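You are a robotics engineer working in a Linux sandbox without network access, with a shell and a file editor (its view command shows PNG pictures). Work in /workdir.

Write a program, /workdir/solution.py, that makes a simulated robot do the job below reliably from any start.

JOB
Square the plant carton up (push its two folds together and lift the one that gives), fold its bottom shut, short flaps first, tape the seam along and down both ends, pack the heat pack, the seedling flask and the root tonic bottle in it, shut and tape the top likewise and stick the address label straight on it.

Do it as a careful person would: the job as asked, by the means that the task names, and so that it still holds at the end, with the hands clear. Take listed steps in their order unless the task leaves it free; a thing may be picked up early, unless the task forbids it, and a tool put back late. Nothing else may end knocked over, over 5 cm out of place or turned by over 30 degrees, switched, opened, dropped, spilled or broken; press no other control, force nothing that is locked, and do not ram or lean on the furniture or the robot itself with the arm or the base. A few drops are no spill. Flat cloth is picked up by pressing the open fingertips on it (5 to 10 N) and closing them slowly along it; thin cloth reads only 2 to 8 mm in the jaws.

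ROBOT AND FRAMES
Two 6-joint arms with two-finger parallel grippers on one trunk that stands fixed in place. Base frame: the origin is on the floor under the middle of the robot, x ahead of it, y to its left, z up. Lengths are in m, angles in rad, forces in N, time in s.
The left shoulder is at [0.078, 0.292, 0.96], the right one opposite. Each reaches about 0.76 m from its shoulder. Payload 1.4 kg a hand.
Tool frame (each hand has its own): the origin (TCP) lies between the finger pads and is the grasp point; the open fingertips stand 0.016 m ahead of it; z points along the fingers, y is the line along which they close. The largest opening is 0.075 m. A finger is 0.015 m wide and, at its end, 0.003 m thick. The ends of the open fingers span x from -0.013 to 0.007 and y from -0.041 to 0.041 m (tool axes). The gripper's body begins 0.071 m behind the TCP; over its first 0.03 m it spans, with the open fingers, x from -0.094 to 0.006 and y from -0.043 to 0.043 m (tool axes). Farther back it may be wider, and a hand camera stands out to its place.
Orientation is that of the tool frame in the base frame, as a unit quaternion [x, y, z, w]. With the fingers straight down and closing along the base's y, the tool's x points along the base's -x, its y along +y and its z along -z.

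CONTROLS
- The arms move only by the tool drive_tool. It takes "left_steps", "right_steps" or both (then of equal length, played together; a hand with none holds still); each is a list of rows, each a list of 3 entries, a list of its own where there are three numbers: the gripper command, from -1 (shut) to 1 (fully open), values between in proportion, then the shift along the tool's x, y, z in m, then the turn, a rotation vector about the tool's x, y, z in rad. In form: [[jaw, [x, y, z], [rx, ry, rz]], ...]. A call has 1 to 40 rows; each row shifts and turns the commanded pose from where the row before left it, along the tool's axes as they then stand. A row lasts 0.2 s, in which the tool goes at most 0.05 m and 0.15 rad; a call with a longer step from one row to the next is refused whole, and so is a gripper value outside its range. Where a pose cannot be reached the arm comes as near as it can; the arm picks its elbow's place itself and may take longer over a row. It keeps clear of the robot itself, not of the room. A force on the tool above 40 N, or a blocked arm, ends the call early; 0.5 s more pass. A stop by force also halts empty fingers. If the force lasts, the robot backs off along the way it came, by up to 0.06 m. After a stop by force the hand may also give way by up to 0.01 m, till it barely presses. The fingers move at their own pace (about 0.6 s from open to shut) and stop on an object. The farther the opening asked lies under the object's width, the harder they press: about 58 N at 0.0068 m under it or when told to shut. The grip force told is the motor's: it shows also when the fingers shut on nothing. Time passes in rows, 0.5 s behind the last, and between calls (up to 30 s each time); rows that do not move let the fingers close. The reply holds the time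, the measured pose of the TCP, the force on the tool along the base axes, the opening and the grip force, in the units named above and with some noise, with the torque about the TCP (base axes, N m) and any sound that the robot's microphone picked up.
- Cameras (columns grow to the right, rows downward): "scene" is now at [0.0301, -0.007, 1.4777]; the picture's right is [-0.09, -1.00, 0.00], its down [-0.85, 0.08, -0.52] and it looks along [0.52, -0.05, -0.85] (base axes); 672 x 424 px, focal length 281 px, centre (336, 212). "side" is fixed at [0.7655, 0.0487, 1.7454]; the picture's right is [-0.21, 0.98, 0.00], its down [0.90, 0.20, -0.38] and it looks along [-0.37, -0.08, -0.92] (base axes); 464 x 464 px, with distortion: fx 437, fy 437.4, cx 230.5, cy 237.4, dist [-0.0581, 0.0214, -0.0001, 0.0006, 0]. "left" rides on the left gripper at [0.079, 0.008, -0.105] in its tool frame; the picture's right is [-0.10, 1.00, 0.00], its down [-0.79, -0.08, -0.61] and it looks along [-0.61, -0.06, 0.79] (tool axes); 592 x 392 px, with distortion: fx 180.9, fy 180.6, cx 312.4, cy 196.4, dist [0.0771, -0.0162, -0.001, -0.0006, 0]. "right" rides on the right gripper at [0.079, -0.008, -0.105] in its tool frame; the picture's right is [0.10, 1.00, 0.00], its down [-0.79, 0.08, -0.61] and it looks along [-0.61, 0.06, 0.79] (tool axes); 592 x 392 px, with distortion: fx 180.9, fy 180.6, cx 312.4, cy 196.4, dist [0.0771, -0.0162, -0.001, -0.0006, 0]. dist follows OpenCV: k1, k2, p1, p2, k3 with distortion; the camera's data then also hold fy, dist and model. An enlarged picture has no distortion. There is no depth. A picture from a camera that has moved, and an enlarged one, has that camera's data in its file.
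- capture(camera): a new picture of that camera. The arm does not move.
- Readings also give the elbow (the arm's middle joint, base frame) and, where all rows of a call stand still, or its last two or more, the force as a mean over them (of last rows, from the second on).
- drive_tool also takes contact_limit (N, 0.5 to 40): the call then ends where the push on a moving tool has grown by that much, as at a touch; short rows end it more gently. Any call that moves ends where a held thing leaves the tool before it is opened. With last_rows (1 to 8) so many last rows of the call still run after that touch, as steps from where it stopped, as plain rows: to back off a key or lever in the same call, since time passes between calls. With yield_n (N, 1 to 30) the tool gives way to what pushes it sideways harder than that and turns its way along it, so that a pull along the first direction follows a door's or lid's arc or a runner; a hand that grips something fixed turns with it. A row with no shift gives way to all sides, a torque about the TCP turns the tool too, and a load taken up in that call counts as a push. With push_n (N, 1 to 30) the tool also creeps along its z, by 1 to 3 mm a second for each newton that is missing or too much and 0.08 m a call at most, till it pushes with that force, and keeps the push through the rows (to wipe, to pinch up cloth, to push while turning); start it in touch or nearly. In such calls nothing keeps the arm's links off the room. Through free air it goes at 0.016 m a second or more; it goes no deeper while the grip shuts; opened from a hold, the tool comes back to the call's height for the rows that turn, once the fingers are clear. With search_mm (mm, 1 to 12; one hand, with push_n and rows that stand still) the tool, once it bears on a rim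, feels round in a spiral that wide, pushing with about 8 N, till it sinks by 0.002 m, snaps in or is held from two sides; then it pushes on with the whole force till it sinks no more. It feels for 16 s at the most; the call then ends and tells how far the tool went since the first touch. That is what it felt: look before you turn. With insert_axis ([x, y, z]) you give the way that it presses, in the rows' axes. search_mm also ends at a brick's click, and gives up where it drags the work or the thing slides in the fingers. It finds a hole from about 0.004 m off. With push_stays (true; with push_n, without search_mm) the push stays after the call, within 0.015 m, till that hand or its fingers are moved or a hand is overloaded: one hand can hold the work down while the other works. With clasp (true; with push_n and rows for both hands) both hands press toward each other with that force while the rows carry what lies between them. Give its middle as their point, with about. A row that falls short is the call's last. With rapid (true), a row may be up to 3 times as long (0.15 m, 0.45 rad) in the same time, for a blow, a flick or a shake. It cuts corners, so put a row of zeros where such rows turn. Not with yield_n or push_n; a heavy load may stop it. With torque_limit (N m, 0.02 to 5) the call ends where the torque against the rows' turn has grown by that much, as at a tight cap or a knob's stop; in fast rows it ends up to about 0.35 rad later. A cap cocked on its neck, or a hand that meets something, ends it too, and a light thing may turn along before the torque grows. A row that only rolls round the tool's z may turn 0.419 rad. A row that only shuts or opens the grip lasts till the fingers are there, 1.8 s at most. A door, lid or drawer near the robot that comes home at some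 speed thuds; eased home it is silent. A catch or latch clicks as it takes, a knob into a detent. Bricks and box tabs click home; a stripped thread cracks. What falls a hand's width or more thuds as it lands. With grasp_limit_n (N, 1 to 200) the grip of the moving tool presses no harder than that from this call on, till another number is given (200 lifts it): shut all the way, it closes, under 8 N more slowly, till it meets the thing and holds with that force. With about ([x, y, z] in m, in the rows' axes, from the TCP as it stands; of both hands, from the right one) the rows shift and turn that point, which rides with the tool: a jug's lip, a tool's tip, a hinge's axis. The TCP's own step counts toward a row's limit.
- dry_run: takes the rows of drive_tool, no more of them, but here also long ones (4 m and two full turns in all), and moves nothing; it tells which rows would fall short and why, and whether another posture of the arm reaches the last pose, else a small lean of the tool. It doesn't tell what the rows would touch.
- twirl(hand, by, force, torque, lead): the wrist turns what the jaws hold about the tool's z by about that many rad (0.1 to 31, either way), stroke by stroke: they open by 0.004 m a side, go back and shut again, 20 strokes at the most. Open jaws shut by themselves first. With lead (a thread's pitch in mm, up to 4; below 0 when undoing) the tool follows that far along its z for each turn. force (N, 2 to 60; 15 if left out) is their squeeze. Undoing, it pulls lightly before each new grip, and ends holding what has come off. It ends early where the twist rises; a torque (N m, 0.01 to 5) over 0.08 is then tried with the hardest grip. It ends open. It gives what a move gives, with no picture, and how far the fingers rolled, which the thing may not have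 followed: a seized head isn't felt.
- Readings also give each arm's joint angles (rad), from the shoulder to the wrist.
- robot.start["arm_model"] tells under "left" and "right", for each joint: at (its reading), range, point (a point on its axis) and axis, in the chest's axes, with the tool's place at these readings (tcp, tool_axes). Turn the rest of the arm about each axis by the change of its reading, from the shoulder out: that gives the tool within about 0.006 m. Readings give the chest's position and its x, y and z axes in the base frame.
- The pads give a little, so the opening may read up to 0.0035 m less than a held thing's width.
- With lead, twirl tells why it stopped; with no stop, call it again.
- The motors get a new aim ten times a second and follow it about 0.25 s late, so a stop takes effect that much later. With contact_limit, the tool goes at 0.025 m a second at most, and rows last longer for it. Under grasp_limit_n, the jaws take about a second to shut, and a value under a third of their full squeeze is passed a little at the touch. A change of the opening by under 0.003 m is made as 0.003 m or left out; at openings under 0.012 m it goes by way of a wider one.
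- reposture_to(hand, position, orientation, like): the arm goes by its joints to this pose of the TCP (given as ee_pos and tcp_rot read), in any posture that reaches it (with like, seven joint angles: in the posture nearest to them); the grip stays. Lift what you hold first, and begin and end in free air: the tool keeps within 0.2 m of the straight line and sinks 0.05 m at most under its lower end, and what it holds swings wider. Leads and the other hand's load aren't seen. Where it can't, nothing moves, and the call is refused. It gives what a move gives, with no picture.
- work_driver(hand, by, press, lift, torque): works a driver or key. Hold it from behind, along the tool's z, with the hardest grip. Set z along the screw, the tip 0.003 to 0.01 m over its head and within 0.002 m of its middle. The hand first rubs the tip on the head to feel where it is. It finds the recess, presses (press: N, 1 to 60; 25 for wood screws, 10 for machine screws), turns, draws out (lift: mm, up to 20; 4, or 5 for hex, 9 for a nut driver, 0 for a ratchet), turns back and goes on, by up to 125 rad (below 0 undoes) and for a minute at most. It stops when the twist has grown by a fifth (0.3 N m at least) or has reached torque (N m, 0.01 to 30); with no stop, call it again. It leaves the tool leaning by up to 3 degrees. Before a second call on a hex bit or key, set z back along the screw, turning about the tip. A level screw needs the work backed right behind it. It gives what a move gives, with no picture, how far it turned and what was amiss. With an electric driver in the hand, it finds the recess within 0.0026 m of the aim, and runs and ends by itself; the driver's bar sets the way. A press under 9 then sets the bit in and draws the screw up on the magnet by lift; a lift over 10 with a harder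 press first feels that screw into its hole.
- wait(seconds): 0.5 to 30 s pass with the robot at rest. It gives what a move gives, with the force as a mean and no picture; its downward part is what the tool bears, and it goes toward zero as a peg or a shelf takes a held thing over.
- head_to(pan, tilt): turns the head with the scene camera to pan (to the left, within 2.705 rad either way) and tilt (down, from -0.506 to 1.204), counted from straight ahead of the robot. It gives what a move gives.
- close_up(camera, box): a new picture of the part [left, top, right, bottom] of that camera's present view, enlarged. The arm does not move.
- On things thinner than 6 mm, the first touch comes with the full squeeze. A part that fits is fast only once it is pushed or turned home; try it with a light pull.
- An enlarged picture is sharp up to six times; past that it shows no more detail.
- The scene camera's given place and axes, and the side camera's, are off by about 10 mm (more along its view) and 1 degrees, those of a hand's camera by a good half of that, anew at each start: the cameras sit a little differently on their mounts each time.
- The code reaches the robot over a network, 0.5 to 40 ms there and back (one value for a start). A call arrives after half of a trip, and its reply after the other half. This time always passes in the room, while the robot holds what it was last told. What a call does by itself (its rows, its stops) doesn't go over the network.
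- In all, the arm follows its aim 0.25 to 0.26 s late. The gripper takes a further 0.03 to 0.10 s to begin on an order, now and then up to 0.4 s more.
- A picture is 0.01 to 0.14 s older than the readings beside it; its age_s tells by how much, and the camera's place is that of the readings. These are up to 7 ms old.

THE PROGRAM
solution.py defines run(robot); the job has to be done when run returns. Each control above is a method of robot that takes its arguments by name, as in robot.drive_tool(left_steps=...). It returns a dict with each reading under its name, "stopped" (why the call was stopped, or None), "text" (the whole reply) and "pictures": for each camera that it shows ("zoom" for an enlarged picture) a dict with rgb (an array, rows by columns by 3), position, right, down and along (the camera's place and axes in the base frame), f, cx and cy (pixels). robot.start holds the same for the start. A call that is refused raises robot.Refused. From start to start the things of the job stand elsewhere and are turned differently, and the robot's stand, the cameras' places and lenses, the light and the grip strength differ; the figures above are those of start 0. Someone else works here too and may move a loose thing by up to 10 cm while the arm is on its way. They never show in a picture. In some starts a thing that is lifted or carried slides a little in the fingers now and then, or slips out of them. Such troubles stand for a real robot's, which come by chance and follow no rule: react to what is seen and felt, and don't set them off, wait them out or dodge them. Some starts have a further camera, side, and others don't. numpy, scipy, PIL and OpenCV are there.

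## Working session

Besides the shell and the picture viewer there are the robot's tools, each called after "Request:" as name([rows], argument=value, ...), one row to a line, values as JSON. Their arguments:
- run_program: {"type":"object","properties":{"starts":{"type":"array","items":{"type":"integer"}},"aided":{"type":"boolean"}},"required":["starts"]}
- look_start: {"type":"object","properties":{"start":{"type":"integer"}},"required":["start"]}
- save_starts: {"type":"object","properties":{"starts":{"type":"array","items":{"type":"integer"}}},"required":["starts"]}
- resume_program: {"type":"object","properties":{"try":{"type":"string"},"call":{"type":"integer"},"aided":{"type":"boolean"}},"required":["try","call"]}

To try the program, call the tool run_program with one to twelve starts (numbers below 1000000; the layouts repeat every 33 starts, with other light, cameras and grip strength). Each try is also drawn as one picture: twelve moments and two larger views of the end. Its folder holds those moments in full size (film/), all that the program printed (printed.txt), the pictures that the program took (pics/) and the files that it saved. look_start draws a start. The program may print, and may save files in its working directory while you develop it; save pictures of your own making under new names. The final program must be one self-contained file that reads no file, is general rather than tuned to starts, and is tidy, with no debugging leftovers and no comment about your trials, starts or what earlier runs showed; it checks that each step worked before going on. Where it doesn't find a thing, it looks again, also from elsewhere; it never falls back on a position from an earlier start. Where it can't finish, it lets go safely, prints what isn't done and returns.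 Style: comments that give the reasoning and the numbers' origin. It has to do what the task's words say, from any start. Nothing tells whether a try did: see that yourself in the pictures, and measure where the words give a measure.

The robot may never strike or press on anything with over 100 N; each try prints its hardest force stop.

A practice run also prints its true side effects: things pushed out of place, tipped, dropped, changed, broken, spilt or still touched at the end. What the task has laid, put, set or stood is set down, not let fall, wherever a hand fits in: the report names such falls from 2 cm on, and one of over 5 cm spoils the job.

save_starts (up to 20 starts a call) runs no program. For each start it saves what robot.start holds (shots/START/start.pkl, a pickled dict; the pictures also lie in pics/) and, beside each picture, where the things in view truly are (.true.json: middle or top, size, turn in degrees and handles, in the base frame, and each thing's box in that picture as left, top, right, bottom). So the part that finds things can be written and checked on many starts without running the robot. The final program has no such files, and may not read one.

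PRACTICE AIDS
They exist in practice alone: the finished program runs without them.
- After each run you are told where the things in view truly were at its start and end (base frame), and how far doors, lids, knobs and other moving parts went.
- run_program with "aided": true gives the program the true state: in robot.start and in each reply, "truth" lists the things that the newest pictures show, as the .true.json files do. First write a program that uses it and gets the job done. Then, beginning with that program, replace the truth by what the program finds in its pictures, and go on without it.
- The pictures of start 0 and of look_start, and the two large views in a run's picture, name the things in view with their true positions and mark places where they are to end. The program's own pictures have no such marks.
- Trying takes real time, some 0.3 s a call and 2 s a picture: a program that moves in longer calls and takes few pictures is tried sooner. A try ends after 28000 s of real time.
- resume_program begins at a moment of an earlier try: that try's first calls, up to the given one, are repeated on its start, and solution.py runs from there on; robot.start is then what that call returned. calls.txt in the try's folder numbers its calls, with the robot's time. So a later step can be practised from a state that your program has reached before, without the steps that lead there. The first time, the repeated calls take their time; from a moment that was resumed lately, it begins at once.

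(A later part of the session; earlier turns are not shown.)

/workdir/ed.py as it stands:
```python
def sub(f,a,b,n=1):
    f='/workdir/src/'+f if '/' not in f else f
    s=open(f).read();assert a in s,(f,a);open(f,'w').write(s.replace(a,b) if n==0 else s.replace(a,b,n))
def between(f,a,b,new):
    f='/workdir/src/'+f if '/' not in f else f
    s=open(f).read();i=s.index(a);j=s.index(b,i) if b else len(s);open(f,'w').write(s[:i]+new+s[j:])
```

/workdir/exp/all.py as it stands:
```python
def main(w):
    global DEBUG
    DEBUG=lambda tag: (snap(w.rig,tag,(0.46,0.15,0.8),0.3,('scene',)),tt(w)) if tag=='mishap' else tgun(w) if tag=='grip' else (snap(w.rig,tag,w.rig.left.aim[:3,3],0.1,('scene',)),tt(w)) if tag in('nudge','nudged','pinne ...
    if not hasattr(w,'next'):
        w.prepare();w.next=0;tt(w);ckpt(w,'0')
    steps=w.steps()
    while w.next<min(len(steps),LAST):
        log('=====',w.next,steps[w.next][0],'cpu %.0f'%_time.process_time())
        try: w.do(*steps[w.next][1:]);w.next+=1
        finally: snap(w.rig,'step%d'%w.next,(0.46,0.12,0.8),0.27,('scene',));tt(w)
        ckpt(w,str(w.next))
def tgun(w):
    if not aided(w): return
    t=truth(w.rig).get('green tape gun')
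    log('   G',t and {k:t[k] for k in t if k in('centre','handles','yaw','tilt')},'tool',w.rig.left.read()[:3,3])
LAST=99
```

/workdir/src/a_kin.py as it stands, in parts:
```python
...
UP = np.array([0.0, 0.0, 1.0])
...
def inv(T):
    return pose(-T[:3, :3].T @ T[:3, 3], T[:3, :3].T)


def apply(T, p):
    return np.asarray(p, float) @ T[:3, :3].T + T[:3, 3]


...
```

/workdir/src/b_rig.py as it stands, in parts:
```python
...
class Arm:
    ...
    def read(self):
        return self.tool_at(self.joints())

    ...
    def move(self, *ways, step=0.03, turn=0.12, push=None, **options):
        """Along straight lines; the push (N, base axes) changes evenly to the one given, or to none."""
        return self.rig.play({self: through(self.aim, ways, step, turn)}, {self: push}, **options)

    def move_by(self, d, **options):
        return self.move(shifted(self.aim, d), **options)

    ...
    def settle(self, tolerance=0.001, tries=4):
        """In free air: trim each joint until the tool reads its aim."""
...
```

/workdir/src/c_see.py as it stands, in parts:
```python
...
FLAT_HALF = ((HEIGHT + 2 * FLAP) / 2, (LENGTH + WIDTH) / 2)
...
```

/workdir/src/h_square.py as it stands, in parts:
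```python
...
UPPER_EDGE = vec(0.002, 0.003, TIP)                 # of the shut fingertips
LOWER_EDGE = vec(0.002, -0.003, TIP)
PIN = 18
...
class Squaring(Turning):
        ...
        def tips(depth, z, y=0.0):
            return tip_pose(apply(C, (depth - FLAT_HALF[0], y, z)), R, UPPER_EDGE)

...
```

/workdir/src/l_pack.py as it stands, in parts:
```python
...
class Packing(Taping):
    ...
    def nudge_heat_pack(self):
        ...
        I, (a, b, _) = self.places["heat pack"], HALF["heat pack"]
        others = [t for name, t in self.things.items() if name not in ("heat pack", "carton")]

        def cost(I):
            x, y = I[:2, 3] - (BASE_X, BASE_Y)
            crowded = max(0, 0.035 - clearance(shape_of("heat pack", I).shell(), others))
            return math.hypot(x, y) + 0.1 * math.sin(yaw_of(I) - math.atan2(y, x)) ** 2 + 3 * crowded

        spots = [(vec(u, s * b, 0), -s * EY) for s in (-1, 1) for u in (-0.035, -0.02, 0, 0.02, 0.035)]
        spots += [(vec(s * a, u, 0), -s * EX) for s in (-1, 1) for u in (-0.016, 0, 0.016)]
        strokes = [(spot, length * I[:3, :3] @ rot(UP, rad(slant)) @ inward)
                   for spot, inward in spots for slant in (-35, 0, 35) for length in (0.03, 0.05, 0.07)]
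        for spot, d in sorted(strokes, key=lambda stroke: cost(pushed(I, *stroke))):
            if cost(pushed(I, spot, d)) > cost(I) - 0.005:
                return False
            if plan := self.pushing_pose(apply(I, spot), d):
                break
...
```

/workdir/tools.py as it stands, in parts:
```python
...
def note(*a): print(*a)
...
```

Request:
run_program(starts=[42,61,65,39,51,53,34,36], aided=true)

```text
start 42: the program ran to its end; ended at 720 s after 540 calls; force stops 0; side effects: none; picture: runs/096_start42/film.png
truly, at the start (base frame, m): heat pack middle [0.669, 0.316, 0.751], turned 94.0 degrees; plant carton inside top [0.473, 0.146, 0.818], turned -100.0 degrees; seedling flask middle [0.428, 0.324, 0.779], turned -92.0 degrees; root tonic bottle middle [0.517, 0.32, 0.781], turned -118.0 degrees; address label middle [0.461, -0.188, 0.815], turned -124.0 degrees; plant carton back bottom flap middle [0.403, 0.007, 0.751], turned to 0.0 degrees (shut 90.0, open 0.0); plant carton left bottom flap middle [0.44, 0.188, 0.748], turned to 0.0 degrees (shut 90.0, open 0.0); plant carton front bottom flap middle [0.43, 0.154, 0.742], turned to 0.0 degrees (shut 90.0, open 0.0); plant carton back wall middle [0.495, -0.01, 0.751], turned to 178.0 degrees (shut 90.0, open 0.0); label feeder middle [0.482, -0.202, 0.777], turned -124.0 degrees; plant carton left wall middle [0.529, 0.172, 0.748], turned to 2.0 degrees (shut 90.0, open 0.0); plant carton back top flap middle [0.587, -0.027, 0.751], turned to 0.0 degrees (shut 90.0, open 0.0); green tape gun middle [0.52, 0.478, 0.769], turned -2.0 degrees; plant carton left top flap middle [0.617, 0.155, 0.748], turned to 0.0 degrees (shut 90.0, open 0.0); plant carton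 front top flap middle [0.614, 0.12, 0.742], turned to 0.0 degrees (shut 90.0, open 0.0)
truly, at the end (base frame, m): plant carton middle [0.529, 0.233, 0.742], turned -92.0 degrees; heat pack middle [0.552, 0.486, 0.751], turned -159.0 degrees; plant carton inside top [0.479, 0.234, 0.818], turned -92.0 degrees; seedling flask middle [0.338, 0.488, 0.779], turned -51.0 degrees; root tonic bottle middle [0.418, 0.489, 0.781], turned -88.0 degrees; address label middle [0.461, -0.188, 0.815], turned -124.0 degrees; plant carton back wall middle [0.524, 0.083, 0.751], turned to 178.0 degrees (shut 90.0, open 0.0); plant carton back bottom flap middle [0.431, 0.086, 0.752], turned to -1.2 degrees (shut 90.0, open 0.0); plant carton front bottom flap middle [0.435, 0.236, 0.742], turned to 0.0 degrees (shut 90.0, open 0.0); plant carton back top flap middle [0.618, 0.08, 0.751], turned to -0.1 degrees (shut 90.0, open 0.0); plant carton left bottom flap middle [0.44, 0.271, 0.748], turned to 0.4 degrees (shut 90.0, open 0.0); plant carton left wall middle [0.53, 0.268, 0.748], turned to 2.0 degrees (shut 90.0, open 0.0); plant carton front top flap middle [0.623, 0.23, 0.742], turned to 0.5 degrees (shut 90.0, open 0.0); plant carton left top flap middle [0.62, 0.265, 0.748], turned to -0.2 degrees (shut 90.0, open 0.0); carton leaflet middle [0.834, 0.097, 0.873], turned -92.0 degrees; label feeder middle [0.482, -0.202, 0.777], turned -124.0 degrees
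truly, parts that move: plant carton back bottom flap turns from 90 (shut) to 0 (open) degrees: 0 at the start, -4.5 to 0.5 on the way, -1.2 at the end; plant carton left bottom flap turns from 90 (shut) to 0 (open) degrees: 0 at the start, 0 to 0.4 on the way, 0.4 at the end; plant carton front bottom flap turns from 90 (shut) to 0 (open) degrees: 0 at the start, -0.4 to 0.1 on the way, 0 at the end; plant carton back wall turns from 90 (shut) to 0 (open) degrees: 178 at the start, 178 to 178 on the way, 178 at the end; plant carton left wall turns from 90 (shut) to 0 (open) degrees: 2 at the start, 2 to 2 on the way, 2 at the end; plant carton back top flap turns from 90 (shut) to 0 (open) degrees: 0 at the start, -0.1 to 0 on the way, -0.1 at the end; plant carton left top flap turns from 90 (shut) to 0 (open) degrees: 0 at the start, -0.2 to 0 on the way, -0.2 at the end; plant carton front top flap turns from 90 (shut) to 0 (open) degrees: 0 at the start, 0 to 0.6 on the way, 0.5 at the end
EXC <run_path>.Failed: stopped in row 3 (right hand): the arm was blocked (hand on something outside); t

start 61: the program ran to its end; ended at 846 s after 633 calls; force stops 0; side effects: mo carton back is still touched; picture: runs/096_start61/film.png
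truly, at the start (base frame, m): heat pack middle [0.716, 0.251, 0.751], turned 86.0 degrees; plant carton inside top [0.488, 0.125, 0.818], turned -108.0 degrees; seedling flask middle [0.419, 0.301, 0.779], turned -144.0 degrees; root tonic bottle middle [0.516, 0.322, 0.781], turned -29.0 degrees; address label middle [0.459, -0.263, 0.815], turned -113.0 degrees; plant carton back bottom flap middle [0.4, -0.005, 0.751], turned to 0.0 degrees (shut 90.0, open 0.0); plant carton left bottom flap middle [0.46, 0.17, 0.748], turned to 0.0 degrees (shut 90.0, open 0.0); plant carton back wall middle [0.49, -0.033, 0.751], turned to 178.0 degrees (shut 90.0, open 0.0); plant carton front bottom flap middle [0.446, 0.138, 0.742], turned to 0.0 degrees (shut 90.0, open 0.0); plant carton left wall middle [0.546, 0.143, 0.748], turned to 2.0 degrees (shut 90.0, open 0.0); label feeder middle [0.483, -0.273, 0.777], turned -113.0 degrees; plant carton back top flap middle [0.579, -0.062, 0.751], turned to 0.0 degrees (shut 90.0, open 0.0); green tape gun middle [0.558, 0.435, 0.769], turned 3.0 degrees; plant carton left top flap middle [0.632, 0.116, 0.748], turned to 0.0 degrees (shut 90.0, open 0.0); plant carton front top flap middle [0.625, 0.081, 0.742], turned to 0.0 degrees (shut 90.0, open 0.0)
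truly, at the end (base frame, m): plant carton middle [0.523, 0.16, 0.742], turned -94.0 degrees; heat pack middle [0.522, 0.416, 0.751], turned -164.0 degrees; plant carton inside top [0.473, 0.163, 0.818], turned -94.0 degrees; seedling flask middle [0.434, 0.39, 0.779], turned -147.0 degrees; root tonic bottle middle [0.387, 0.437, 0.781], turned -8.0 degrees; address label middle [0.459, -0.263, 0.815], turned -113.0 degrees; plant carton back wall middle [0.513, 0.01, 0.751], turned to 178.0 degrees (shut 90.0, open 0.0); plant carton back bottom flap middle [0.42, 0.016, 0.752], turned to -1.1 degrees (shut 90.0, open 0.0); plant carton front bottom flap middle [0.429, 0.166, 0.742], turned to 0.0 degrees (shut 90.0, open 0.0); plant carton back top flap middle [0.607, 0.004, 0.751], turned to 0.1 degrees (shut 90.0, open 0.0); plant carton left bottom flap middle [0.435, 0.201, 0.748], turned to 0.4 degrees (shut 90.0, open 0.0); plant carton left wall middle [0.525, 0.195, 0.748], turned to 2.0 degrees (shut 90.0, open 0.0); plant carton front top flap middle [0.616, 0.154, 0.742], turned to 0.4 degrees (shut 90.0, open 0.0); plant carton left top flap middle [0.615, 0.189, 0.748], turned to -0.0 degrees (shut 90.0, open 0.0); label feeder middle [0.483, -0.273, 0.777], turned -113.0 degrees; carton leaflet middle [0.894, 0.024, 0.873], turned -88.0 degrees
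truly, parts that move: plant carton back bottom flap turns from 90 (shut) to 0 (open) degrees: 0 at the start, -6 to 0.5 on the way, -1.1 at the end; plant carton left bottom flap turns from 90 (shut) to 0 (open) degrees: 0 at the start, 0 to 0.4 on the way, 0.4 at the end; plant carton back wall turns from 90 (shut) to 0 (open) degrees: 178 at the start, 178 to 178 on the way, 178 at the end; plant carton front bottom flap turns from 90 (shut) to 0 (open) degrees: 0 at the start, -0.2 to 0 on the way, 0 at the end; plant carton left wall turns from 90 (shut) to 0 (open) degrees: 2 at the start, 2 to 2 on the way, 2 at the end; plant carton back top flap turns from 90 (shut) to 0 (open) degrees: 0 at the start, 0 to 0.1 on the way, 0.1 at the end; plant carton left top flap turns from 90 (shut) to 0 (open) degrees: 0 at the start, 0 to 0.4 on the way, -0 at the end; plant carton front top flap turns from 90 (shut) to 0 (open) degrees: 0 at the start, 0 to 0.4 on the way, 0.4 at the end
EXC <run_path>.Failed: stopped in row 3 (right hand): the arm was blocked (hand on something outside); t

start 65: the program ran to its end; ended at 782 s after 583 calls; force stops 0; side effects: mo carton front bottom is still touched; picture: runs/096_start65/film.png
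truly, at the start (base frame, m): heat pack middle [0.694, -0.018, 0.751], turned 107.0 degrees; plant carton inside top [0.484, 0.151, 0.818], turned -103.0 degrees; seedling flask middle [0.425, 0.32, 0.779], turned 136.0 degrees; root tonic bottle middle [0.654, 0.334, 0.781], turned -152.0 degrees; address label middle [0.651, -0.184, 0.815], turned -118.0 degrees; plant carton left bottom flap middle [0.452, 0.194, 0.748], turned to 0.0 degrees (shut 90.0, open 0.0); plant carton front bottom flap middle [0.44, 0.16, 0.742], turned to 0.0 degrees (shut 90.0, open 0.0); plant carton left wall middle [0.54, 0.174, 0.748], turned to 2.0 degrees (shut 90.0, open 0.0); plant carton back bottom flap middle [0.408, 0.014, 0.751], turned to 0.0 degrees (shut 90.0, open 0.0); pot deck middle [0.568, -0.495, 0.754], turned -2.0 degrees; green tape gun middle [0.597, 0.441, 0.769], turned 1.0 degrees; plant carton left top flap middle [0.627, 0.154, 0.748], turned to 0.0 degrees (shut 90.0, open 0.0); plant carton right bottom flap middle [0.404, -0.021, 0.744], turned to -0.0 degrees (shut 90.0, open 0.0); plant carton back wall middle [0.499, -0.006, 0.751], turned to 178.0 degrees (shut 90.0, open 0.0); plant carton front top flap middle [0.624, 0.119, 0.742], turned to 0.0 degrees (shut 90.0, open 0.0); parts block middle [0.458, -0.72, 0.748], turned -90.0 degrees
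truly, at the end (base frame, m): heat pack middle [0.588, 0.404, 0.751], turned -169.0 degrees; plant carton inside top [0.472, 0.135, 0.818], turned -94.0 degrees; seedling flask middle [0.464, 0.482, 0.779], turned 162.0 degrees; root tonic bottle middle [0.39, 0.484, 0.781], turned -124.0 degrees; address label middle [0.651, -0.184, 0.815], turned -118.0 degrees; plant carton back wall middle [0.511, -0.018, 0.751], turned to 178.0 degrees (shut 90.0, open 0.0); plant carton back bottom flap middle [0.418, -0.011, 0.751], turned to -0.7 degrees (shut 90.0, open 0.0); plant carton front bottom flap middle [0.428, 0.138, 0.742], turned to 0.0 degrees (shut 90.0, open 0.0); plant carton back top flap middle [0.605, -0.024, 0.751], turned to 0.2 degrees (shut 90.0, open 0.0); plant carton left bottom flap middle [0.434, 0.173, 0.748], turned to 0.4 degrees (shut 90.0, open 0.0); plant carton left wall middle [0.524, 0.167, 0.748], turned to 2.0 degrees (shut 90.0, open 0.0); plant carton front top flap middle [0.615, 0.125, 0.742], turned to 0.3 degrees (shut 90.0, open 0.0); plant carton left top flap middle [0.614, 0.161, 0.748], turned to 0.0 degrees (shut 90.0, open 0.0); label feeder middle [0.674, -0.197, 0.777], turned -118.0 degrees; carton leaflet middle [0.871, 0.02, 0.873], turned -90.0 degrees
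truly, parts that move: plant carton left bottom flap turns from 90 (shut) to 0 (open) degrees: 0 at the start, 0 to 0.4 on the way, 0.4 at the end; plant carton front bottom flap turns from 90 (shut) to 0 (open) degrees: 0 at the start, -0.1 to 0 on the way, 0 at the end; plant carton left wall turns from 90 (shut) to 0 (open) degrees: 2 at the start, 2 to 2 on the way, 2 at the end; plant carton back bottom flap turns from 90 (shut) to 0 (open) degrees: 0 at the start, -5.1 to 0.5 on the way, -0.7 at the end; plant carton left top flap turns from 90 (shut) to 0 (open) degrees: 0 at the start, 0 to 0 on the way, 0 at the end; plant carton right bottom flap turns from 90 (shut) to 0 (open) degrees: -0 at the start, -0.1 to -0 on the way, -0.1 at the end; plant carton back wall turns from 90 (shut) to 0 (open) degrees: 178 at the start, 178 to 178 on the way, 178 at the end; plant carton front top flap turns from 90 (shut) to 0 (open) degrees: 0 at the start, 0 to 0.3 on the way, 0.3 at the end
EXC <run_path>.Failed: stopped in row 3 (right hand): the arm was blocked (hand on something outside); t

start 39: the program ran to its end; ended at 646 s after 498 calls; force stops 0; side effects: mo carton front bottom is still touched; picture: runs/096_start39/film.png
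truly, at the start (base frame, m): heat pack middle [0.705, 0.297, 0.751], turned -19.0 degrees; plant carton inside top [0.427, 0.206, 0.818], turned -84.0 degrees; seedling flask middle [0.449, 0.381, 0.779], turned -141.0 degrees; root tonic bottle middle [0.525, 0.404, 0.781], turned -94.0 degrees; address label middle [0.456, -0.205, 0.815], turned -92.0 degrees; plant carton back bottom flap middle [0.398, 0.052, 0.751], turned to 0.0 degrees (shut 90.0, open 0.0); plant carton left bottom flap middle [0.383, 0.237, 0.748], turned to 0.0 degrees (shut 90.0, open 0.0); plant carton back wall middle [0.491, 0.062, 0.751], turned to 178.0 degrees (shut 90.0, open 0.0); plant carton front bottom flap middle [0.383, 0.201, 0.742], turned to 0.0 degrees (shut 90.0, open 0.0); plant carton left wall middle [0.473, 0.246, 0.748], turned to 2.0 degrees (shut 90.0, open 0.0); label feeder middle [0.482, -0.206, 0.777], turned -92.0 degrees; plant carton back top flap middle [0.585, 0.071, 0.751], turned to 0.0 degrees (shut 90.0, open 0.0); plant carton left top flap middle [0.562, 0.255, 0.748], turned to 0.0 degrees (shut 90.0, open 0.0); green tape gun middle [0.542, 0.524, 0.769], turned 3.0 degrees; plant carton front top flap middle [0.57, 0.22, 0.742], turned to 0.0 degrees (shut 90.0, open 0.0)
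truly, at the end (base frame, m): plant carton middle [0.535, 0.204, 0.742], turned -98.0 degrees; heat pack middle [0.554, 0.545, 0.751], turned 27.0 degrees; plant carton inside top [0.485, 0.21, 0.819], turned -98.0 degrees; seedling flask middle [0.474, 0.486, 0.779], turned -119.0 degrees; root tonic bottle middle [0.395, 0.547, 0.781], turned -59.0 degrees; address label middle [0.456, -0.205, 0.815], turned -92.0 degrees; plant carton back wall middle [0.514, 0.055, 0.751], turned to 178.0 degrees (shut 90.0, open 0.0); plant carton back bottom flap middle [0.421, 0.068, 0.751], turned to -0.0 degrees (shut 90.0, open 0.0); plant carton front bottom flap middle [0.442, 0.217, 0.742], turned to -0.0 degrees (shut 90.0, open 0.0); plant carton back top flap middle [0.607, 0.042, 0.751], turned to 0.0 degrees (shut 90.0, open 0.0); plant carton left bottom flap middle [0.45, 0.251, 0.748], turned to 0.4 degrees (shut 90.0, open 0.0); plant carton left wall middle [0.539, 0.238, 0.748], turned to 2.0 degrees (shut 90.0, open 0.0); plant carton front top flap middle [0.628, 0.191, 0.742], turned to 0.5 degrees (shut 90.0, open 0.0); plant carton left top flap middle [0.629, 0.226, 0.748], turned to -0.1 degrees (shut 90.0, open 0.0); label feeder middle [0.482, -0.206, 0.777], turned -92.0 degrees; carton leaflet middle [0.898, 0.148, 0.873], turned -83.0 degrees
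truly, parts that move: plant carton back bottom flap turns from 90 (shut) to 0 (open) degrees: 0 at the start, -4.8 to 0.5 on the way, -0 at the end; plant carton left bottom flap turns from 90 (shut) to 0 (open) degrees: 0 at the start, 0 to 0.4 on the way, 0.4 at the end; plant carton back wall turns from 90 (shut) to 0 (open) degrees: 178 at the start, 178 to 178 on the way, 178 at the end; plant carton front bottom flap turns from 90 (shut) to 0 (open) degrees: 0 at the start, -0.2 to 0 on the way, -0 at the end; plant carton left wall turns from 90 (shut) to 0 (open) degrees: 2 at the start, 2 to 2 on the way, 2 at the end; plant carton back top flap turns from 90 (shut) to 0 (open) degrees: 0 at the start, 0 to 0 on the way, 0 at the end; plant carton left top flap turns from 90 (shut) to 0 (open) degrees: 0 at the start, -0.1 to 0 on the way, -0.1 at the end; plant carton front top flap turns from 90 (shut) to 0 (open) degrees: 0 at the start, 0 to 0.5 on the way, 0.5 at the end
EXC <run_path>.Failed: stopped in row 3 (right hand): the arm was blocked (hand on something outside); t

start 51: the program ran to its end; ended at 744 s after 536 calls; force stops 0; side effects: none; picture: runs/096_start51/film.png
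truly, at the start (base frame, m): heat pack middle [0.587, 0.308, 0.751], turned -7.0 degrees; plant carton inside top [0.426, 0.137, 0.818], turned -100.0 degrees; seedling flask middle [0.386, 0.306, 0.779], turned 151.0 degrees; root tonic bottle middle [0.68, 0.108, 0.781], turned -26.0 degrees; address label middle [0.424, -0.217, 0.815], turned -93.0 degrees; plant carton left bottom flap middle [0.392, 0.179, 0.748], turned to 0.0 degrees (shut 90.0, open 0.0); plant carton back bottom flap middle [0.355, -0.002, 0.751], turned to 0.0 degrees (shut 90.0, open 0.0); plant carton front bottom flap middle [0.382, 0.146, 0.742], turned to 0.0 degrees (shut 90.0, open 0.0); plant carton left wall middle [0.481, 0.163, 0.748], turned to 2.0 degrees (shut 90.0, open 0.0); plant carton back wall middle [0.447, -0.019, 0.751], turned to 178.0 degrees (shut 90.0, open 0.0); label feeder middle [0.45, -0.219, 0.777], turned -93.0 degrees; plant carton left top flap middle [0.569, 0.147, 0.748], turned to 0.0 degrees (shut 90.0, open 0.0); green tape gun middle [0.499, 0.428, 0.769], turned -2.0 degrees; plant carton back top flap middle [0.539, -0.036, 0.751], turned to 0.0 degrees (shut 90.0, open 0.0); plant carton front top flap middle [0.567, 0.111, 0.742], turned to 0.0 degrees (shut 90.0, open 0.0)
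truly, at the end (base frame, m): heat pack middle [0.561, 0.443, 0.751], turned 18.0 degrees; plant carton inside top [0.499, 0.207, 0.818], turned -99.0 degrees; seedling flask middle [0.338, 0.443, 0.779], turned -180.0 degrees; root tonic bottle middle [0.447, 0.445, 0.781], turned 16.0 degrees; address label middle [0.424, -0.217, 0.815], turned -93.0 degrees; plant carton back wall middle [0.524, 0.051, 0.751], turned to 178.0 degrees (shut 90.0, open 0.0); plant carton back bottom flap middle [0.431, 0.066, 0.752], turned to -1.1 degrees (shut 90.0, open 0.0); plant carton front bottom flap middle [0.455, 0.214, 0.742], turned to 0.0 degrees (shut 90.0, open 0.0); plant carton back top flap middle [0.617, 0.036, 0.751], turned to 0.0 degrees (shut 90.0, open 0.0); plant carton left wall middle [0.553, 0.234, 0.748], turned to 2.0 degrees (shut 90.0, open 0.0); plant carton left bottom flap middle [0.465, 0.248, 0.748], turned to 0.4 degrees (shut 90.0, open 0.0); plant carton front top flap middle [0.64, 0.184, 0.742], turned to 0.5 degrees (shut 90.0, open 0.0); plant carton left top flap middle [0.642, 0.219, 0.748], turned to -0.1 degrees (shut 90.0, open 0.0); carton leaflet middle [0.829, 0.133, 0.873], turned -90.0 degrees; label feeder middle [0.45, -0.219, 0.777], turned -93.0 degrees
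truly, parts that move: plant carton left bottom flap turns from 90 (shut) to 0 (open) degrees: 0 at the start, 0 to 0.4 on the way, 0.4 at the end; plant carton back bottom flap turns from 90 (shut) to 0 (open) degrees: 0 at the start, -4.4 to 0.5 on the way, -1.1 at the end; plant carton front bottom flap turns from 90 (shut) to 0 (open) degrees: 0 at the start, 0 to 0 on the way, 0 at the end; plant carton left wall turns from 90 (shut) to 0 (open) degrees: 2 at the start, 2 to 2 on the way, 2 at the end; plant carton back wall turns from 90 (shut) to 0 (open) degrees: 178 at the start, 178 to 178 on the way, 178 at the end; plant carton left top flap turns from 90 (shut) to 0 (open) degrees: 0 at the start, -0.1 to 0 on the way, -0.1 at the end; plant carton back top flap turns from 90 (shut) to 0 (open) degrees: 0 at the start, 0 to 0 on the way, 0 at the end; plant carton front top flap turns from 90 (shut) to 0 (open) degrees: 0 at the start, 0 to 0.5 on the way, 0.5 at the end
EXC <run_path>.Failed: stopped in row 3 (right hand): the arm was blocked (hand on something outside); t

start 53: the program ran to its end; ended at 682 s after 516 calls; force stops 0; side effects: none; picture: runs/096_start53/film.png
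truly, at the start (base frame, m): plant carton middle [0.391, 0.063, 0.742], turned -90.0 degrees; heat pack middle [0.524, 0.239, 0.751], turned 78.0 degrees; plant carton inside top [0.342, 0.063, 0.818], turned -90.0 degrees; seedling flask middle [0.342, 0.248, 0.779], turned -91.0 degrees; root tonic bottle middle [0.406, 0.241, 0.781], turned -82.0 degrees; address label middle [0.468, -0.282, 0.815], turned -112.0 degrees; plant carton back bottom flap middle [0.297, -0.087, 0.751], turned to 0.0 degrees (shut 90.0, open 0.0); plant carton back wall middle [0.391, -0.087, 0.751], turned to 178.0 degrees (shut 90.0, open 0.0); plant carton front bottom flap middle [0.297, 0.063, 0.742], turned to 0.0 degrees (shut 90.0, open 0.0); plant carton left bottom flap middle [0.301, 0.098, 0.748], turned to 0.0 degrees (shut 90.0, open 0.0); plant carton left wall middle [0.391, 0.098, 0.748], turned to 2.0 degrees (shut 90.0, open 0.0); plant carton left top flap middle [0.481, 0.098, 0.748], turned to 0.0 degrees (shut 90.0, open 0.0); plant carton back top flap middle [0.485, -0.087, 0.751], turned to 0.0 degrees (shut 90.0, open 0.0); green tape gun middle [0.475, 0.378, 0.769], turned 1.0 degrees; plant carton front top flap middle [0.485, 0.063, 0.742], turned to 0.0 degrees (shut 90.0, open 0.0); label feeder middle [0.492, -0.292, 0.777], turned -112.0 degrees
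truly, at the end (base frame, m): heat pack middle [0.543, 0.344, 0.751], turned 6.0 degrees; plant carton inside top [0.473, 0.138, 0.818], turned -93.0 degrees; seedling flask middle [0.332, 0.387, 0.779], turned -73.0 degrees; root tonic bottle middle [0.41, 0.385, 0.781], turned -66.0 degrees; address label middle [0.468, -0.282, 0.815], turned -112.0 degrees; plant carton back wall middle [0.515, -0.014, 0.751], turned to 178.0 degrees (shut 90.0, open 0.0); plant carton back bottom flap middle [0.421, -0.01, 0.752], turned to -1.3 degrees (shut 90.0, open 0.0); plant carton front bottom flap middle [0.429, 0.14, 0.742], turned to 0.0 degrees (shut 90.0, open 0.0); plant carton back top flap middle [0.609, -0.019, 0.751], turned to 0.0 degrees (shut 90.0, open 0.0); plant carton left bottom flap middle [0.435, 0.175, 0.748], turned to 0.4 degrees (shut 90.0, open 0.0); plant carton left wall middle [0.524, 0.17, 0.748], turned to 2.0 degrees (shut 90.0, open 0.0); plant carton front top flap middle [0.616, 0.131, 0.742], turned to 0.4 degrees (shut 90.0, open 0.0); plant carton left top flap middle [0.614, 0.166, 0.748], turned to -0.1 degrees (shut 90.0, open 0.0); carton leaflet middle [0.768, 0.004, 0.873], turned -91.0 degrees; label feeder middle [0.492, -0.292, 0.777], turned -112.0 degrees
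truly, parts that move: plant carton back bottom flap turns from 90 (shut) to 0 (open) degrees: 0 at the start, -7.4 to 0.5 on the way, -1.3 at the end; plant carton back wall turns from 90 (shut) to 0 (open) degrees: 178 at the start, 177.9 to 178 on the way, 178 at the end; plant carton front bottom flap turns from 90 (shut) to 0 (open) degrees: 0 at the start, -0.8 to 0 on the way, 0 at the end; plant carton left bottom flap turns from 90 (shut) to 0 (open) degrees: 0 at the start, 0 to 0.4 on the way, 0.4 at the end; plant carton left wall turns from 90 (shut) to 0 (open) degrees: 2 at the start, 2 to 2.1 on the way, 2 at the end; plant carton left top flap turns from 90 (shut) to 0 (open) degrees: 0 at the start, -0.1 to 0 on the way, -0.1 at the end; plant carton back top flap turns from 90 (shut) to 0 (open) degrees: 0 at the start, 0 to 0 on the way, 0 at the end; plant carton front top flap turns from 90 (shut) to 0 (open) degrees: 0 at the start, 0 to 0.5 on the way, 0.4 at the end
EXC <run_path>.Failed: stopped in row 3 (right hand): the arm was blocked (hand on something outside); t

start 34: the program ran to its end; ended at 649 s after 497 calls; force stops 0; side effects: mo carton front bottom is still touched; mo carton back bottom is still touched; picture: runs/096_start34/film.png
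truly, at the start (base frame, m): plant carton middle [0.481, 0.037, 0.742], turned -90.0 degrees; heat pack middle [0.637, 0.208, 0.751], turned 98.0 degrees; plant carton inside top [0.431, 0.036, 0.818], turned -90.0 degrees; seedling flask middle [0.437, 0.204, 0.779], turned -13.0 degrees; root tonic bottle middle [0.519, 0.197, 0.781], turned 172.0 degrees; address label middle [0.457, -0.308, 0.815], turned -123.0 degrees; plant carton back bottom flap middle [0.388, -0.114, 0.751], turned to 0.0 degrees (shut 90.0, open 0.0); plant carton left bottom flap middle [0.391, 0.071, 0.748], turned to 0.0 degrees (shut 90.0, open 0.0); plant carton back wall middle [0.481, -0.113, 0.751], turned to 178.0 degrees (shut 90.0, open 0.0); plant carton front bottom flap middle [0.387, 0.036, 0.742], turned to 0.0 degrees (shut 90.0, open 0.0); plant carton left wall middle [0.481, 0.072, 0.748], turned to 2.0 degrees (shut 90.0, open 0.0); label feeder middle [0.479, -0.322, 0.777], turned -123.0 degrees; green tape gun middle [0.507, 0.379, 0.769], turned 2.0 degrees; plant carton back top flap middle [0.575, -0.113, 0.751], turned to 0.0 degrees (shut 90.0, open 0.0); plant carton left top flap middle [0.57, 0.072, 0.748], turned to 0.0 degrees (shut 90.0, open 0.0); plant carton front top flap middle [0.575, 0.037, 0.742], turned to 0.0 degrees (shut 90.0, open 0.0)
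truly, at the end (base frame, m): plant carton middle [0.533, 0.103, 0.742], turned -96.0 degrees; heat pack middle [0.561, 0.392, 0.751], turned -175.0 degrees; plant carton inside top [0.484, 0.109, 0.819], turned -96.0 degrees; seedling flask middle [0.34, 0.393, 0.779], turned 7.0 degrees; root tonic bottle middle [0.468, 0.398, 0.781], turned -169.0 degrees; address label middle [0.457, -0.308, 0.815], turned -123.0 degrees; plant carton back wall middle [0.516, -0.046, 0.751], turned to 178.0 degrees (shut 90.0, open 0.0); plant carton back bottom flap middle [0.423, -0.035, 0.752], turned to -1.3 degrees (shut 90.0, open 0.0); plant carton front bottom flap middle [0.44, 0.114, 0.742], turned to -0.0 degrees (shut 90.0, open 0.0); plant carton back top flap middle [0.61, -0.056, 0.751], turned to -0.5 degrees (shut 90.0, open 0.0); plant carton left bottom flap middle [0.448, 0.148, 0.748], turned to 0.4 degrees (shut 90.0, open 0.0); plant carton left wall middle [0.537, 0.138, 0.748], turned to 2.0 degrees (shut 90.0, open 0.0); plant carton front top flap middle [0.626, 0.093, 0.742], turned to 0.4 degrees (shut 90.0, open 0.0); plant carton left top flap middle [0.627, 0.128, 0.749], turned to -0.4 degrees (shut 90.0, open 0.0); carton leaflet middle [0.761, -0.114, 0.873], turned -93.0 degrees; label feeder middle [0.479, -0.322, 0.777], turned -123.0 degrees
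truly, parts that move: plant carton back bottom flap turns from 90 (shut) to 0 (open) degrees: 0 at the start, -11.4 to 0.5 on the way, -1.3 at the end; plant carton left bottom flap turns from 90 (shut) to 0 (open) degrees: 0 at the start, 0 to 0.4 on the way, 0.4 at the end; plant carton back wall turns from 90 (shut) to 0 (open) degrees: 178 at the start, 177.5 to 178 on the way, 178 at the end; plant carton front bottom flap turns from 90 (shut) to 0 (open) degrees: 0 at the start, -2 to 0 on the way, -0 at the end; plant carton left wall turns from 90 (shut) to 0 (open) degrees: 2 at the start, 2 to 2.5 on the way, 2 at the end; plant carton back top flap turns from 90 (shut) to 0 (open) degrees: 0 at the start, -0.5 to 0 on the way, -0.5 at the end; plant carton left top flap turns from 90 (shut) to 0 (open) degrees: 0 at the start, -0.4 to 0 on the way, -0.4 at the end; plant carton front top flap turns from 90 (shut) to 0 (open) degrees: 0 at the start, 0 to 0.9 on the way, 0.4 at the end
EXC <run_path>.Failed: stopped in row 3 (right hand): the arm was blocked (hand on something outside); t

start 36: the program ran to its end; ended at 839 s after 583 calls; force stops 0; side effects: mo carton back is still touched; mo carton front bottom is still touched; mo carton back bottom is still touched; picture: runs/096_start36/film.png
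truly, at the start (base frame, m): plant carton middle [0.432, 0.06, 0.742], turned -57.0 degrees; heat pack middle [0.628, 0.202, 0.751], turned -160.0 degrees; plant carton inside top [0.39, 0.033, 0.818], turned -57.0 degrees; seedling flask middle [0.387, 0.236, 0.779], turned -88.0 degrees; root tonic bottle middle [0.644, 0.113, 0.781], turned -167.0 degrees; address label middle [0.4, -0.296, 0.815], turned -104.0 degrees; plant carton left bottom flap middle [0.337, 0.04, 0.748], turned to 0.0 degrees (shut 90.0, open 0.0); plant carton left wall middle [0.412, 0.089, 0.748], turned to 2.0 degrees (shut 90.0, open 0.0); plant carton front bottom flap middle [0.353, 0.009, 0.742], turned to 0.0 degrees (shut 90.0, open 0.0); plant carton back bottom flap middle [0.434, -0.117, 0.751], turned to 0.0 degrees (shut 90.0, open 0.0); plant carton left top flap middle [0.488, 0.138, 0.748], turned to 0.0 degrees (shut 90.0, open 0.0); plant carton front top flap middle [0.51, 0.111, 0.742], turned to 0.0 degrees (shut 90.0, open 0.0); plant carton back wall middle [0.513, -0.066, 0.751], turned to 178.0 degrees (shut 90.0, open 0.0); label feeder middle [0.425, -0.303, 0.777], turned -104.0 degrees; green tape gun middle [0.494, 0.368, 0.769], turned 0.0 degrees; plant carton back top flap middle [0.592, -0.015, 0.751], turned to 0.0 degrees (shut 90.0, open 0.0)
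truly, at the end (base frame, m): heat pack middle [0.584, 0.39, 0.751], turned -170.0 degrees; plant carton inside top [0.482, 0.133, 0.819], turned -95.0 degrees; seedling flask middle [0.339, 0.39, 0.779], turned -64.0 degrees; root tonic bottle middle [0.424, 0.39, 0.781], turned -136.0 degrees; address label middle [0.4, -0.296, 0.815], turned -104.0 degrees; plant carton back wall middle [0.518, -0.02, 0.751], turned to 177.9 degrees (shut 90.0, open 0.0); plant carton back bottom flap middle [0.424, -0.012, 0.754], turned to -3.5 degrees (shut 90.0, open 0.0); plant carton front bottom flap middle [0.438, 0.137, 0.742], turned to -0.0 degrees (shut 90.0, open 0.0); plant carton right bottom flap middle [0.425, -0.047, 0.745], turned to -0.1 degrees (shut 90.0, open 0.0); plant carton back top flap middle [0.611, -0.029, 0.751], turned to -0.4 degrees (shut 90.0, open 0.0); plant carton left bottom flap middle [0.445, 0.172, 0.748], turned to 0.4 degrees (shut 90.0, open 0.0); plant carton left wall middle [0.534, 0.164, 0.748], turned to 2.1 degrees (shut 90.0, open 0.0); plant carton front top flap middle [0.625, 0.121, 0.742], turned to 0.8 degrees (shut 90.0, open 0.0); plant carton left top flap middle [0.624, 0.156, 0.749], turned to -0.4 degrees (shut 90.0, open 0.0); carton leaflet middle [0.818, -0.038, 0.873], turned -84.0 degrees; label feeder middle [0.425, -0.303, 0.777], turned -104.0 degrees
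truly, parts that move: plant carton left bottom flap turns from 90 (shut) to 0 (open) degrees: 0 at the start, 0 to 0.4 on the way, 0.4 at the end; plant carton left wall turns from 90 (shut) to 0 (open) degrees: 2 at the start, 2 to 2.6 on the way, 2.1 at the end; plant carton front bottom flap turns from 90 (shut) to 0 (open) degrees: 0 at the start, -2.1 to 0.1 on the way, -0 at the end; plant carton back bottom flap turns from 90 (shut) to 0 (open) degrees: 0 at the start, -11.5 to 0.5 on the way, -3.5 at the end; plant carton left top flap turns from 90 (shut) to 0 (open) degrees: 0 at the start, -0.4 to 0 on the way, -0.4 at the end; plant carton front top flap turns from 90 (shut) to 0 (open) degrees: 0 at the start, 0 to 0.9 on the way, 0.8 at the end; plant carton back wall turns from 90 (shut) to 0 (open) degrees: 178 at the start, 177.4 to 178 on the way, 177.9 at the end; plant carton back top flap turns from 90 (shut) to 0 (open) degrees: 0 at the start, -0.4 to 0 on the way, -0.4 at the end
EXC <run_path>.Failed: stopped in row 6 (right hand): the arm was blocked; the commanded pose is now the
```

```bash
cd /workdir && grep -h "nudge\|!!\|MISHAP\|fetch heat\|see heat pack left" runs/096_start42/log.txt | cut -c1-190 | head -12; for s in 61 65; do grep -h "nudge\|see heat pack left" runs/096_start$s/log.txt | cut -c1-190 | head -8; done; awk '/===== 2/{f=1} f' runs/096_start53/log.txt | grep -v "^\[[0-9]*\] see" | cut -c1-200 | head -24
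```

```text
[154] fetch heat pack -1.0
[154] nudge left [0.6595 0.3158] 98.00469925795946 [ 0.035 -0.025  0.   ] [-0.0693 -0.0097  0.    ] 0.753984604464352 0.6074616439182772 134.60726679530313
[158] see heat pack left [0.6612 0.3148] 93.92081211196107 share 0.51 moved 0.0019
[175] fetch heat pack 0.008211200958050374
[178] see heat pack left [0.6129 0.2976] 130.0425516130594 share 0.99 moved 0.0055
  !! call 239 drive_tool stopped in row 3 (right hand): the arm was blocked (hand on something outside); the commanded pose is now the measured one []
[239] MISHAP stopped in row 3 (right hand): the arm was blocked (hand on something outside); the commanded pose is now the measured one
  !! call 288 drive_tool stopped in row 6 (right hand): the arm was blocked (hand on something outside); the commanded pose is now the measured one []
[288] MISHAP stopped in row 6 (right hand): the arm was blocked (hand on something outside); the commanded pose is now the measured one
  !! call 351 drive_tool stopped in row 3 (right hand): the arm was blocked (hand on something outside); the commanded pose is now the measured one []
[351] MISHAP stopped in row 3 (right hand): the arm was blocked (hand on something outside); the commanded pose is now the measured one
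  !! call 397 drive_tool stopped in row 3 (right hand): the arm was blocked (hand on something outside); the commanded pose is now the measured one []
[144] nudge left [0.7232 0.2419] 87.76998074305199 [ 0.035 -0.025  0.   ] [-0.0589 -0.0379  0.    ] 0.808635635628917 0.7066171466081301 105.254891202325
[147] see heat pack left [0.7257 0.2449] 84.89830548225464 share 0.48 moved 0.0039
[162] nudge left [0.7068 0.2011] 94.79796721360317 [ 0.035 -0.025  0.   ] [-0.0538 -0.0448  0.    ] 0.7591932483665618 0.6883348277850783 112.28287767287617
[164] see heat pack left [0.708  0.2099] 88.73600106037999 share 0.28 moved 0.0088
[182] nudge left [0.705  0.1605] 107.68853982270164 [ 0.035 -0.025  0.   ] [-0.0667 -0.0213  0.    ] 0.7665984690448248 0.6391076745439385 144.2911073600453
[186] see heat pack left [0.7052 0.1584] 105.12449960484493 share 0.49 moved 0.0021
[200] nudge left [0.6946 0.137 ] 141.06183922595542 [ 0.    -0.025  0.   ] [-0.0673 -0.0194  0.    ] 0.7123559270264163 0.605371092199277 163.21264061342703
[202] see heat pack left [0.6957 0.1352] 137.05829891622824 share 0.57 moved 0.0022
[145] nudge left [ 0.6896 -0.0126] 102.87478739591721 [ 0.035 -0.025  0.   ] [-0.0682 -0.0156  0.    ] 0.7629026051555715 0.6788352680293738 139.47735493326087
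[149] see heat pack left [ 0.6922 -0.0121] 107.07878816275606 share 0.53 moved 0.0026
[165] nudge left [ 0.6845 -0.019 ] 108.66689517877505 [ 0.035 -0.025  0.   ] [-0.0663 -0.0224  0.    ] 0.7500116409973416 0.6919017217584525 145.2694627161187
[169] see heat pack left [ 0.6854 -0.0195] 112.8012232264334 share 0.56 moved 0.0010
[183] nudge left [ 0.6809 -0.0245] 116.62837614611307 [ 0.035 -0.025  0.   ] [-0.0693  0.0102  0.    ] 0.7347556785223015 0.657223979547231 153.9855794305473
[187] see heat pack left [ 0.6823 -0.0258] 117.855794996996 share 0.57 moved 0.0020
[206] nudge left [ 0.6775 -0.0292] 124.0861693235095 [ 0.02  -0.025  0.   ] [-0.07    0.0011  0.    ] 0.7216468478952264 0.6586003606073672 159.9221873700597
[209] see heat pack left [ 0.6774 -0.0308] 122.19376283845884 share 0.58 moved 0.0015
===== 2 square the carton up cpu 22
[183] flat [ 0.3882 -0.0124 -0.0101] [0.505  0.0426 0.0149]
[183] slide flat [0, 0] 0.007163489946148016
[186] carton False [ 0.3901 -0.0136  0.7461] 2.0 [38245] fill 0.993 off 0.0019
[189] behind [array([ 0.0027, -0.001 ,  0.    ]), array([0.004 , 0.0033, 0.    ])]
[196] flat [ 0.5007  0.0371 -0.0201] [0.505  0.0421 0.0125]
[199] carton False [0.4957 0.0359 0.7461] 2.0 [40944] fill 0.927 off 0.0050
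[213] saw 0.01 0.009078942987615121 [-0.0007  0.0035  0.0007]
[214] saw 0.015 0.008397398446435349 [ 0.0017 -0.0001  0.0005]
  !! call 215 drive_tool stopped in row 6 (right hand): the arm was blocked (hand on something outside); the commanded pose is now the measured one []
[215] MISHAP stopped in row 6 (right hand): the arm was blocked (hand on something outside); the commanded pose is now the measured one
   T  None None None {'Kb': -1.3, 'Kt': 0.0, 'bw': 178.0, 'Fb': -0.0, 'Ft': 0.0, 'Lb': 0.3, 'Lt': 0.0, 'lw': 2.0}
   I heat pack [0.543, 0.344, 0.751] y6 t0; flask [0.332, 0.387, 0.779] y-73 t0; bottle [0.41, 0.385, 0.781] y-66 t0; label [0.468, -0.282, 0.815] y-112 t0;
[228] carton False [0.5175 0.0384 0.7461] 2.0 [63599] fill 0.935 off 0.0379
[234] flat [ 0.5154  0.0385 -0.1338] [0.5054 0.046  0.05  ]
[234] slide flat [0, 0] 0.007163489946148016
[237] carton False [0.5186 0.0367 0.7461] 2.0 [38667] fill 0.993 off 0.0031
[240] behind [array([ 0.0022, -0.0016,  0.    ]), array([ 0.0001,  0.0001, -0.    ])]
[247] flat [0.5072 0.0492 0.0485] [0.5072 0.0467 0.0485]
[250] carton False [0.4991 0.0486 0.7461] 2.0 [45134] fill 0.924 off 0.0119
[264] saw 0.01 0.009897539093846108 [-0.0004  0.0039  0.0004]
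[265] saw 0.015 0.012016381298819503 [0.0008 0.0022 0.0005]
  !! call 266 drive_tool stopped in row 6 (right hand): the arm was blocked; the commanded pose is now the measured one []
[266] MISHAP stopped in row 6 (right hand): the arm was blocked; the commanded pose is now the measured one
```

```bash
cd /workdir && python3 - <<'E'
from ed import *
between('src/h_square.py',"        right.move(steady, push=-16 * UP - 2 * X)","        right.move(right.aim)\n        right.move_by(0.05 * UP)",'''        right.move(steady, push=-17 * UP - 6 * X)
        before = right.read()[:3, 3]
        left.move(tips(-0.006, 0.012), step=0.015)
        left.settle(0.0007)
        left.move(tips(-0.006, 0.0055), step=0.003)
        left.settle(0.0007)
        left.move(tips(0.005, 0.008), step=0.002, push=3 * X)
        gave = 0.0
        for k, depth in enumerate((0.010, 0.015, 0.019, 0.022, 0.024, 0.026, 0.028, 0.03)):     # sawing eases the friction
            y = 0.02 * (-1) ** k
            left.move(tips(depth + gave, 0.011, y), step=0.008, push=5 * X + UP + 2 * np.sign(y) * Y)
            gave = (right.read()[:3, 3] - before) @ X
            reached = apply(inv(C) @ left.read(), UPPER_EDGE)[0] + FLAT_HALF[0] - gave
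            note("saw", depth, reached, right.read()[:3, 3] - before)
            if reached > 0.016:
                break
        left.move(tips(depth + gave, 0.0085, -0.3 * y), step=0.008, push=4 * X)
        left.push_at = LOWER_EDGE
        left.move(left.read(), push=-PIN * UP + X)
        note("pinned", apply(inv(C) @ left.read(), left.push_at), right.read()[:3, 3] - before)
''')
E
sed 's/^LAST=99/LAST=4/' exp/all.py > exp/to4.py; ./mk exp/to4.py 96 2 42;  ./mont 4 330 runs/096_start65/s_*nudge*.png
```

```text
resume try runs/096_start42 call 207
```

View /tmp/a.png

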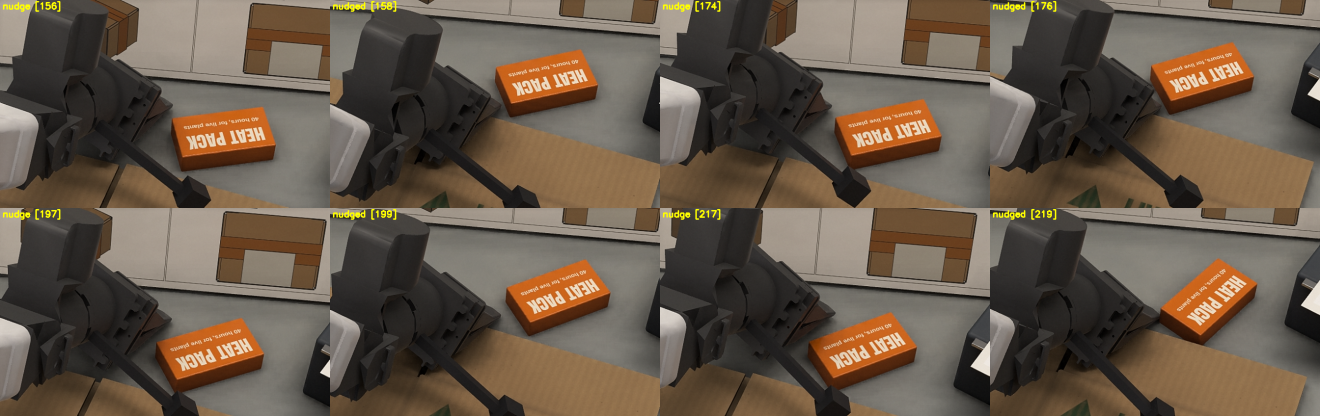

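```bash
cd /workdir && sed -i 's/for u in (-0.035, -0.02, 0, 0.02, 0.035)/for u in (-0.026, -0.013, 0, 0.013, 0.026)/' src/l_pack.py && ./mj -s2 -knudge 9 28 32 | cut -c1-400; ./mk exp/to4.py 96 2 42
```

```text
9 (4s)   lay the tape gun ready: take_gun left gun -0.027 
   make room: nudge_heat_pack left heat pack -0.011 nudge left [0.669 0.316] 94.0 [ 0.026 -0.025  0.   ] [-0.07  -0.005  0.   ] 0.76 0.623 126.348
28 (5s)   lay the tape gun ready: take_gun left gun -0.027 
   make room: nudge_heat_pack left heat pack -0.010 nudge left [0.716 0.251] 86.0 [ 0.026 -0.025  0.   ] [-0.06  -0.036  0.   ] 0.781 0.701 95.783
32 (7s)   lay the tape gun ready: take_gun left gun -0.028 
   make room:  FAILED an item cannot be reached @make_room 
resume try runs/096_start42 call 207
```

Request:
resume_program(try="runs/096_start42", call=207, aided=true)

```text
start 42: the program ran to its end; ended at 273 s after 37 calls; force stops 0; side effects: mo carton front bottom is still touched; mo carton back bottom is still touched; picture: runs/097_start42/film.png
truly, at the start (base frame, m): heat pack middle [0.669, 0.316, 0.751], turned 94.0 degrees; plant carton inside top [0.473, 0.146, 0.818], turned -100.0 degrees; seedling flask middle [0.428, 0.324, 0.779], turned -92.0 degrees; root tonic bottle middle [0.517, 0.32, 0.781], turned -118.0 degrees; address label middle [0.461, -0.188, 0.815], turned -124.0 degrees; plant carton back bottom flap middle [0.403, 0.007, 0.751], turned to 0.0 degrees (shut 90.0, open 0.0); plant carton left bottom flap middle [0.44, 0.188, 0.748], turned to 0.0 degrees (shut 90.0, open 0.0); plant carton front bottom flap middle [0.43, 0.154, 0.742], turned to 0.0 degrees (shut 90.0, open 0.0); plant carton back wall middle [0.495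, -0.01, 0.751], turned to 178.0 degrees (shut 90.0, open 0.0); label feeder middle [0.482, -0.202, 0.777], turned -124.0 degrees; plant carton left wall middle [0.529, 0.172, 0.748], turned to 2.0 degrees (shut 90.0, open 0.0); plant carton back top flap middle [0.587, -0.027, 0.751], turned to 0.0 degrees (shut 90.0, open 0.0); green tape gun middle [0.52, 0.478, 0.769], turned -2.0 degrees; plant carton left top flap middle [0.617, 0.155, 0.748], turned to 0.0 degrees (shut 90.0, open 0.0); plant carton front top flap middle [0.614, 0.12, 0.742], turned to 0.0 degrees (shut 90.0, open 0.0)
truly, at the end (base frame, m): heat pack middle [0.552, 0.486, 0.751], turned -159.0 degrees; plant carton inside top [0.483, 0.212, 0.819], turned -85.0 degrees; seedling flask middle [0.338, 0.488, 0.779], turned -51.0 degrees; root tonic bottle middle [0.418, 0.489, 0.781], turned -88.0 degrees; address label middle [0.461, -0.188, 0.815], turned -124.0 degrees; plant carton back bottom flap middle [0.451, 0.059, 0.754], turned to -3.5 degrees (shut 90.0, open 0.0); plant carton front bottom flap middle [0.439, 0.209, 0.742], turned to -0.1 degrees (shut 90.0, open 0.0); plant carton right bottom flap middle [0.458, 0.025, 0.744], turned to -0.1 degrees (shut 90.0, open 0.0); plant carton left bottom flap middle [0.44, 0.244, 0.748], turned to 0.4 degrees (shut 90.0, open 0.0); plant carton back wall middle [0.545, 0.067, 0.751], turned to 177.9 degrees (shut 90.0, open 0.0); plant carton left wall middle [0.53, 0.251, 0.748], turned to 2.1 degrees (shut 90.0, open 0.0); plant carton back top flap middle [0.638, 0.074, 0.751], turned to 0.0 degrees (shut 90.0, open 0.0); plant carton front top flap middle [0.626, 0.224, 0.742], turned to 0.0 degrees (shut 90.0, open 0.0); plant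 carton left top flap middle [0.62, 0.258, 0.748], turned to 0.0 degrees (shut 90.0, open 0.0); label feeder middle [0.482, -0.202, 0.777], turned -124.0 degrees; parts block middle [0.408, -0.72, 0.748], turned -90.0 degrees
truly, parts that move: plant carton back bottom flap turns from 90 (shut) to 0 (open) degrees: 0 at the start, -4.2 to 0.5 on the way, -3.5 at the end; plant carton left bottom flap turns from 90 (shut) to 0 (open) degrees: 0 at the start, 0 to 0.4 on the way, 0.4 at the end; plant carton front bottom flap turns from 90 (shut) to 0 (open) degrees: 0 at the start, -0.1 to 0 on the way, -0.1 at the end; plant carton back wall turns from 90 (shut) to 0 (open) degrees: 178 at the start, 177.9 to 178 on the way, 177.9 at the end; plant carton left wall turns from 90 (shut) to 0 (open) degrees: 2 at the start, 2 to 2.1 on the way, 2.1 at the end; plant carton back top flap turns from 90 (shut) to 0 (open) degrees: 0 at the start, 0 to 0 on the way, 0 at the end; plant carton left top flap turns from 90 (shut) to 0 (open) degrees: 0 at the start, 0 to 0 on the way, 0 at the end; plant carton front top flap turns from 90 (shut) to 0 (open) degrees: 0 at the start, 0 to 0 on the way, 0 at the end
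EXC >  - Expected Ptr<cv::UMat> for argument 'src'
```

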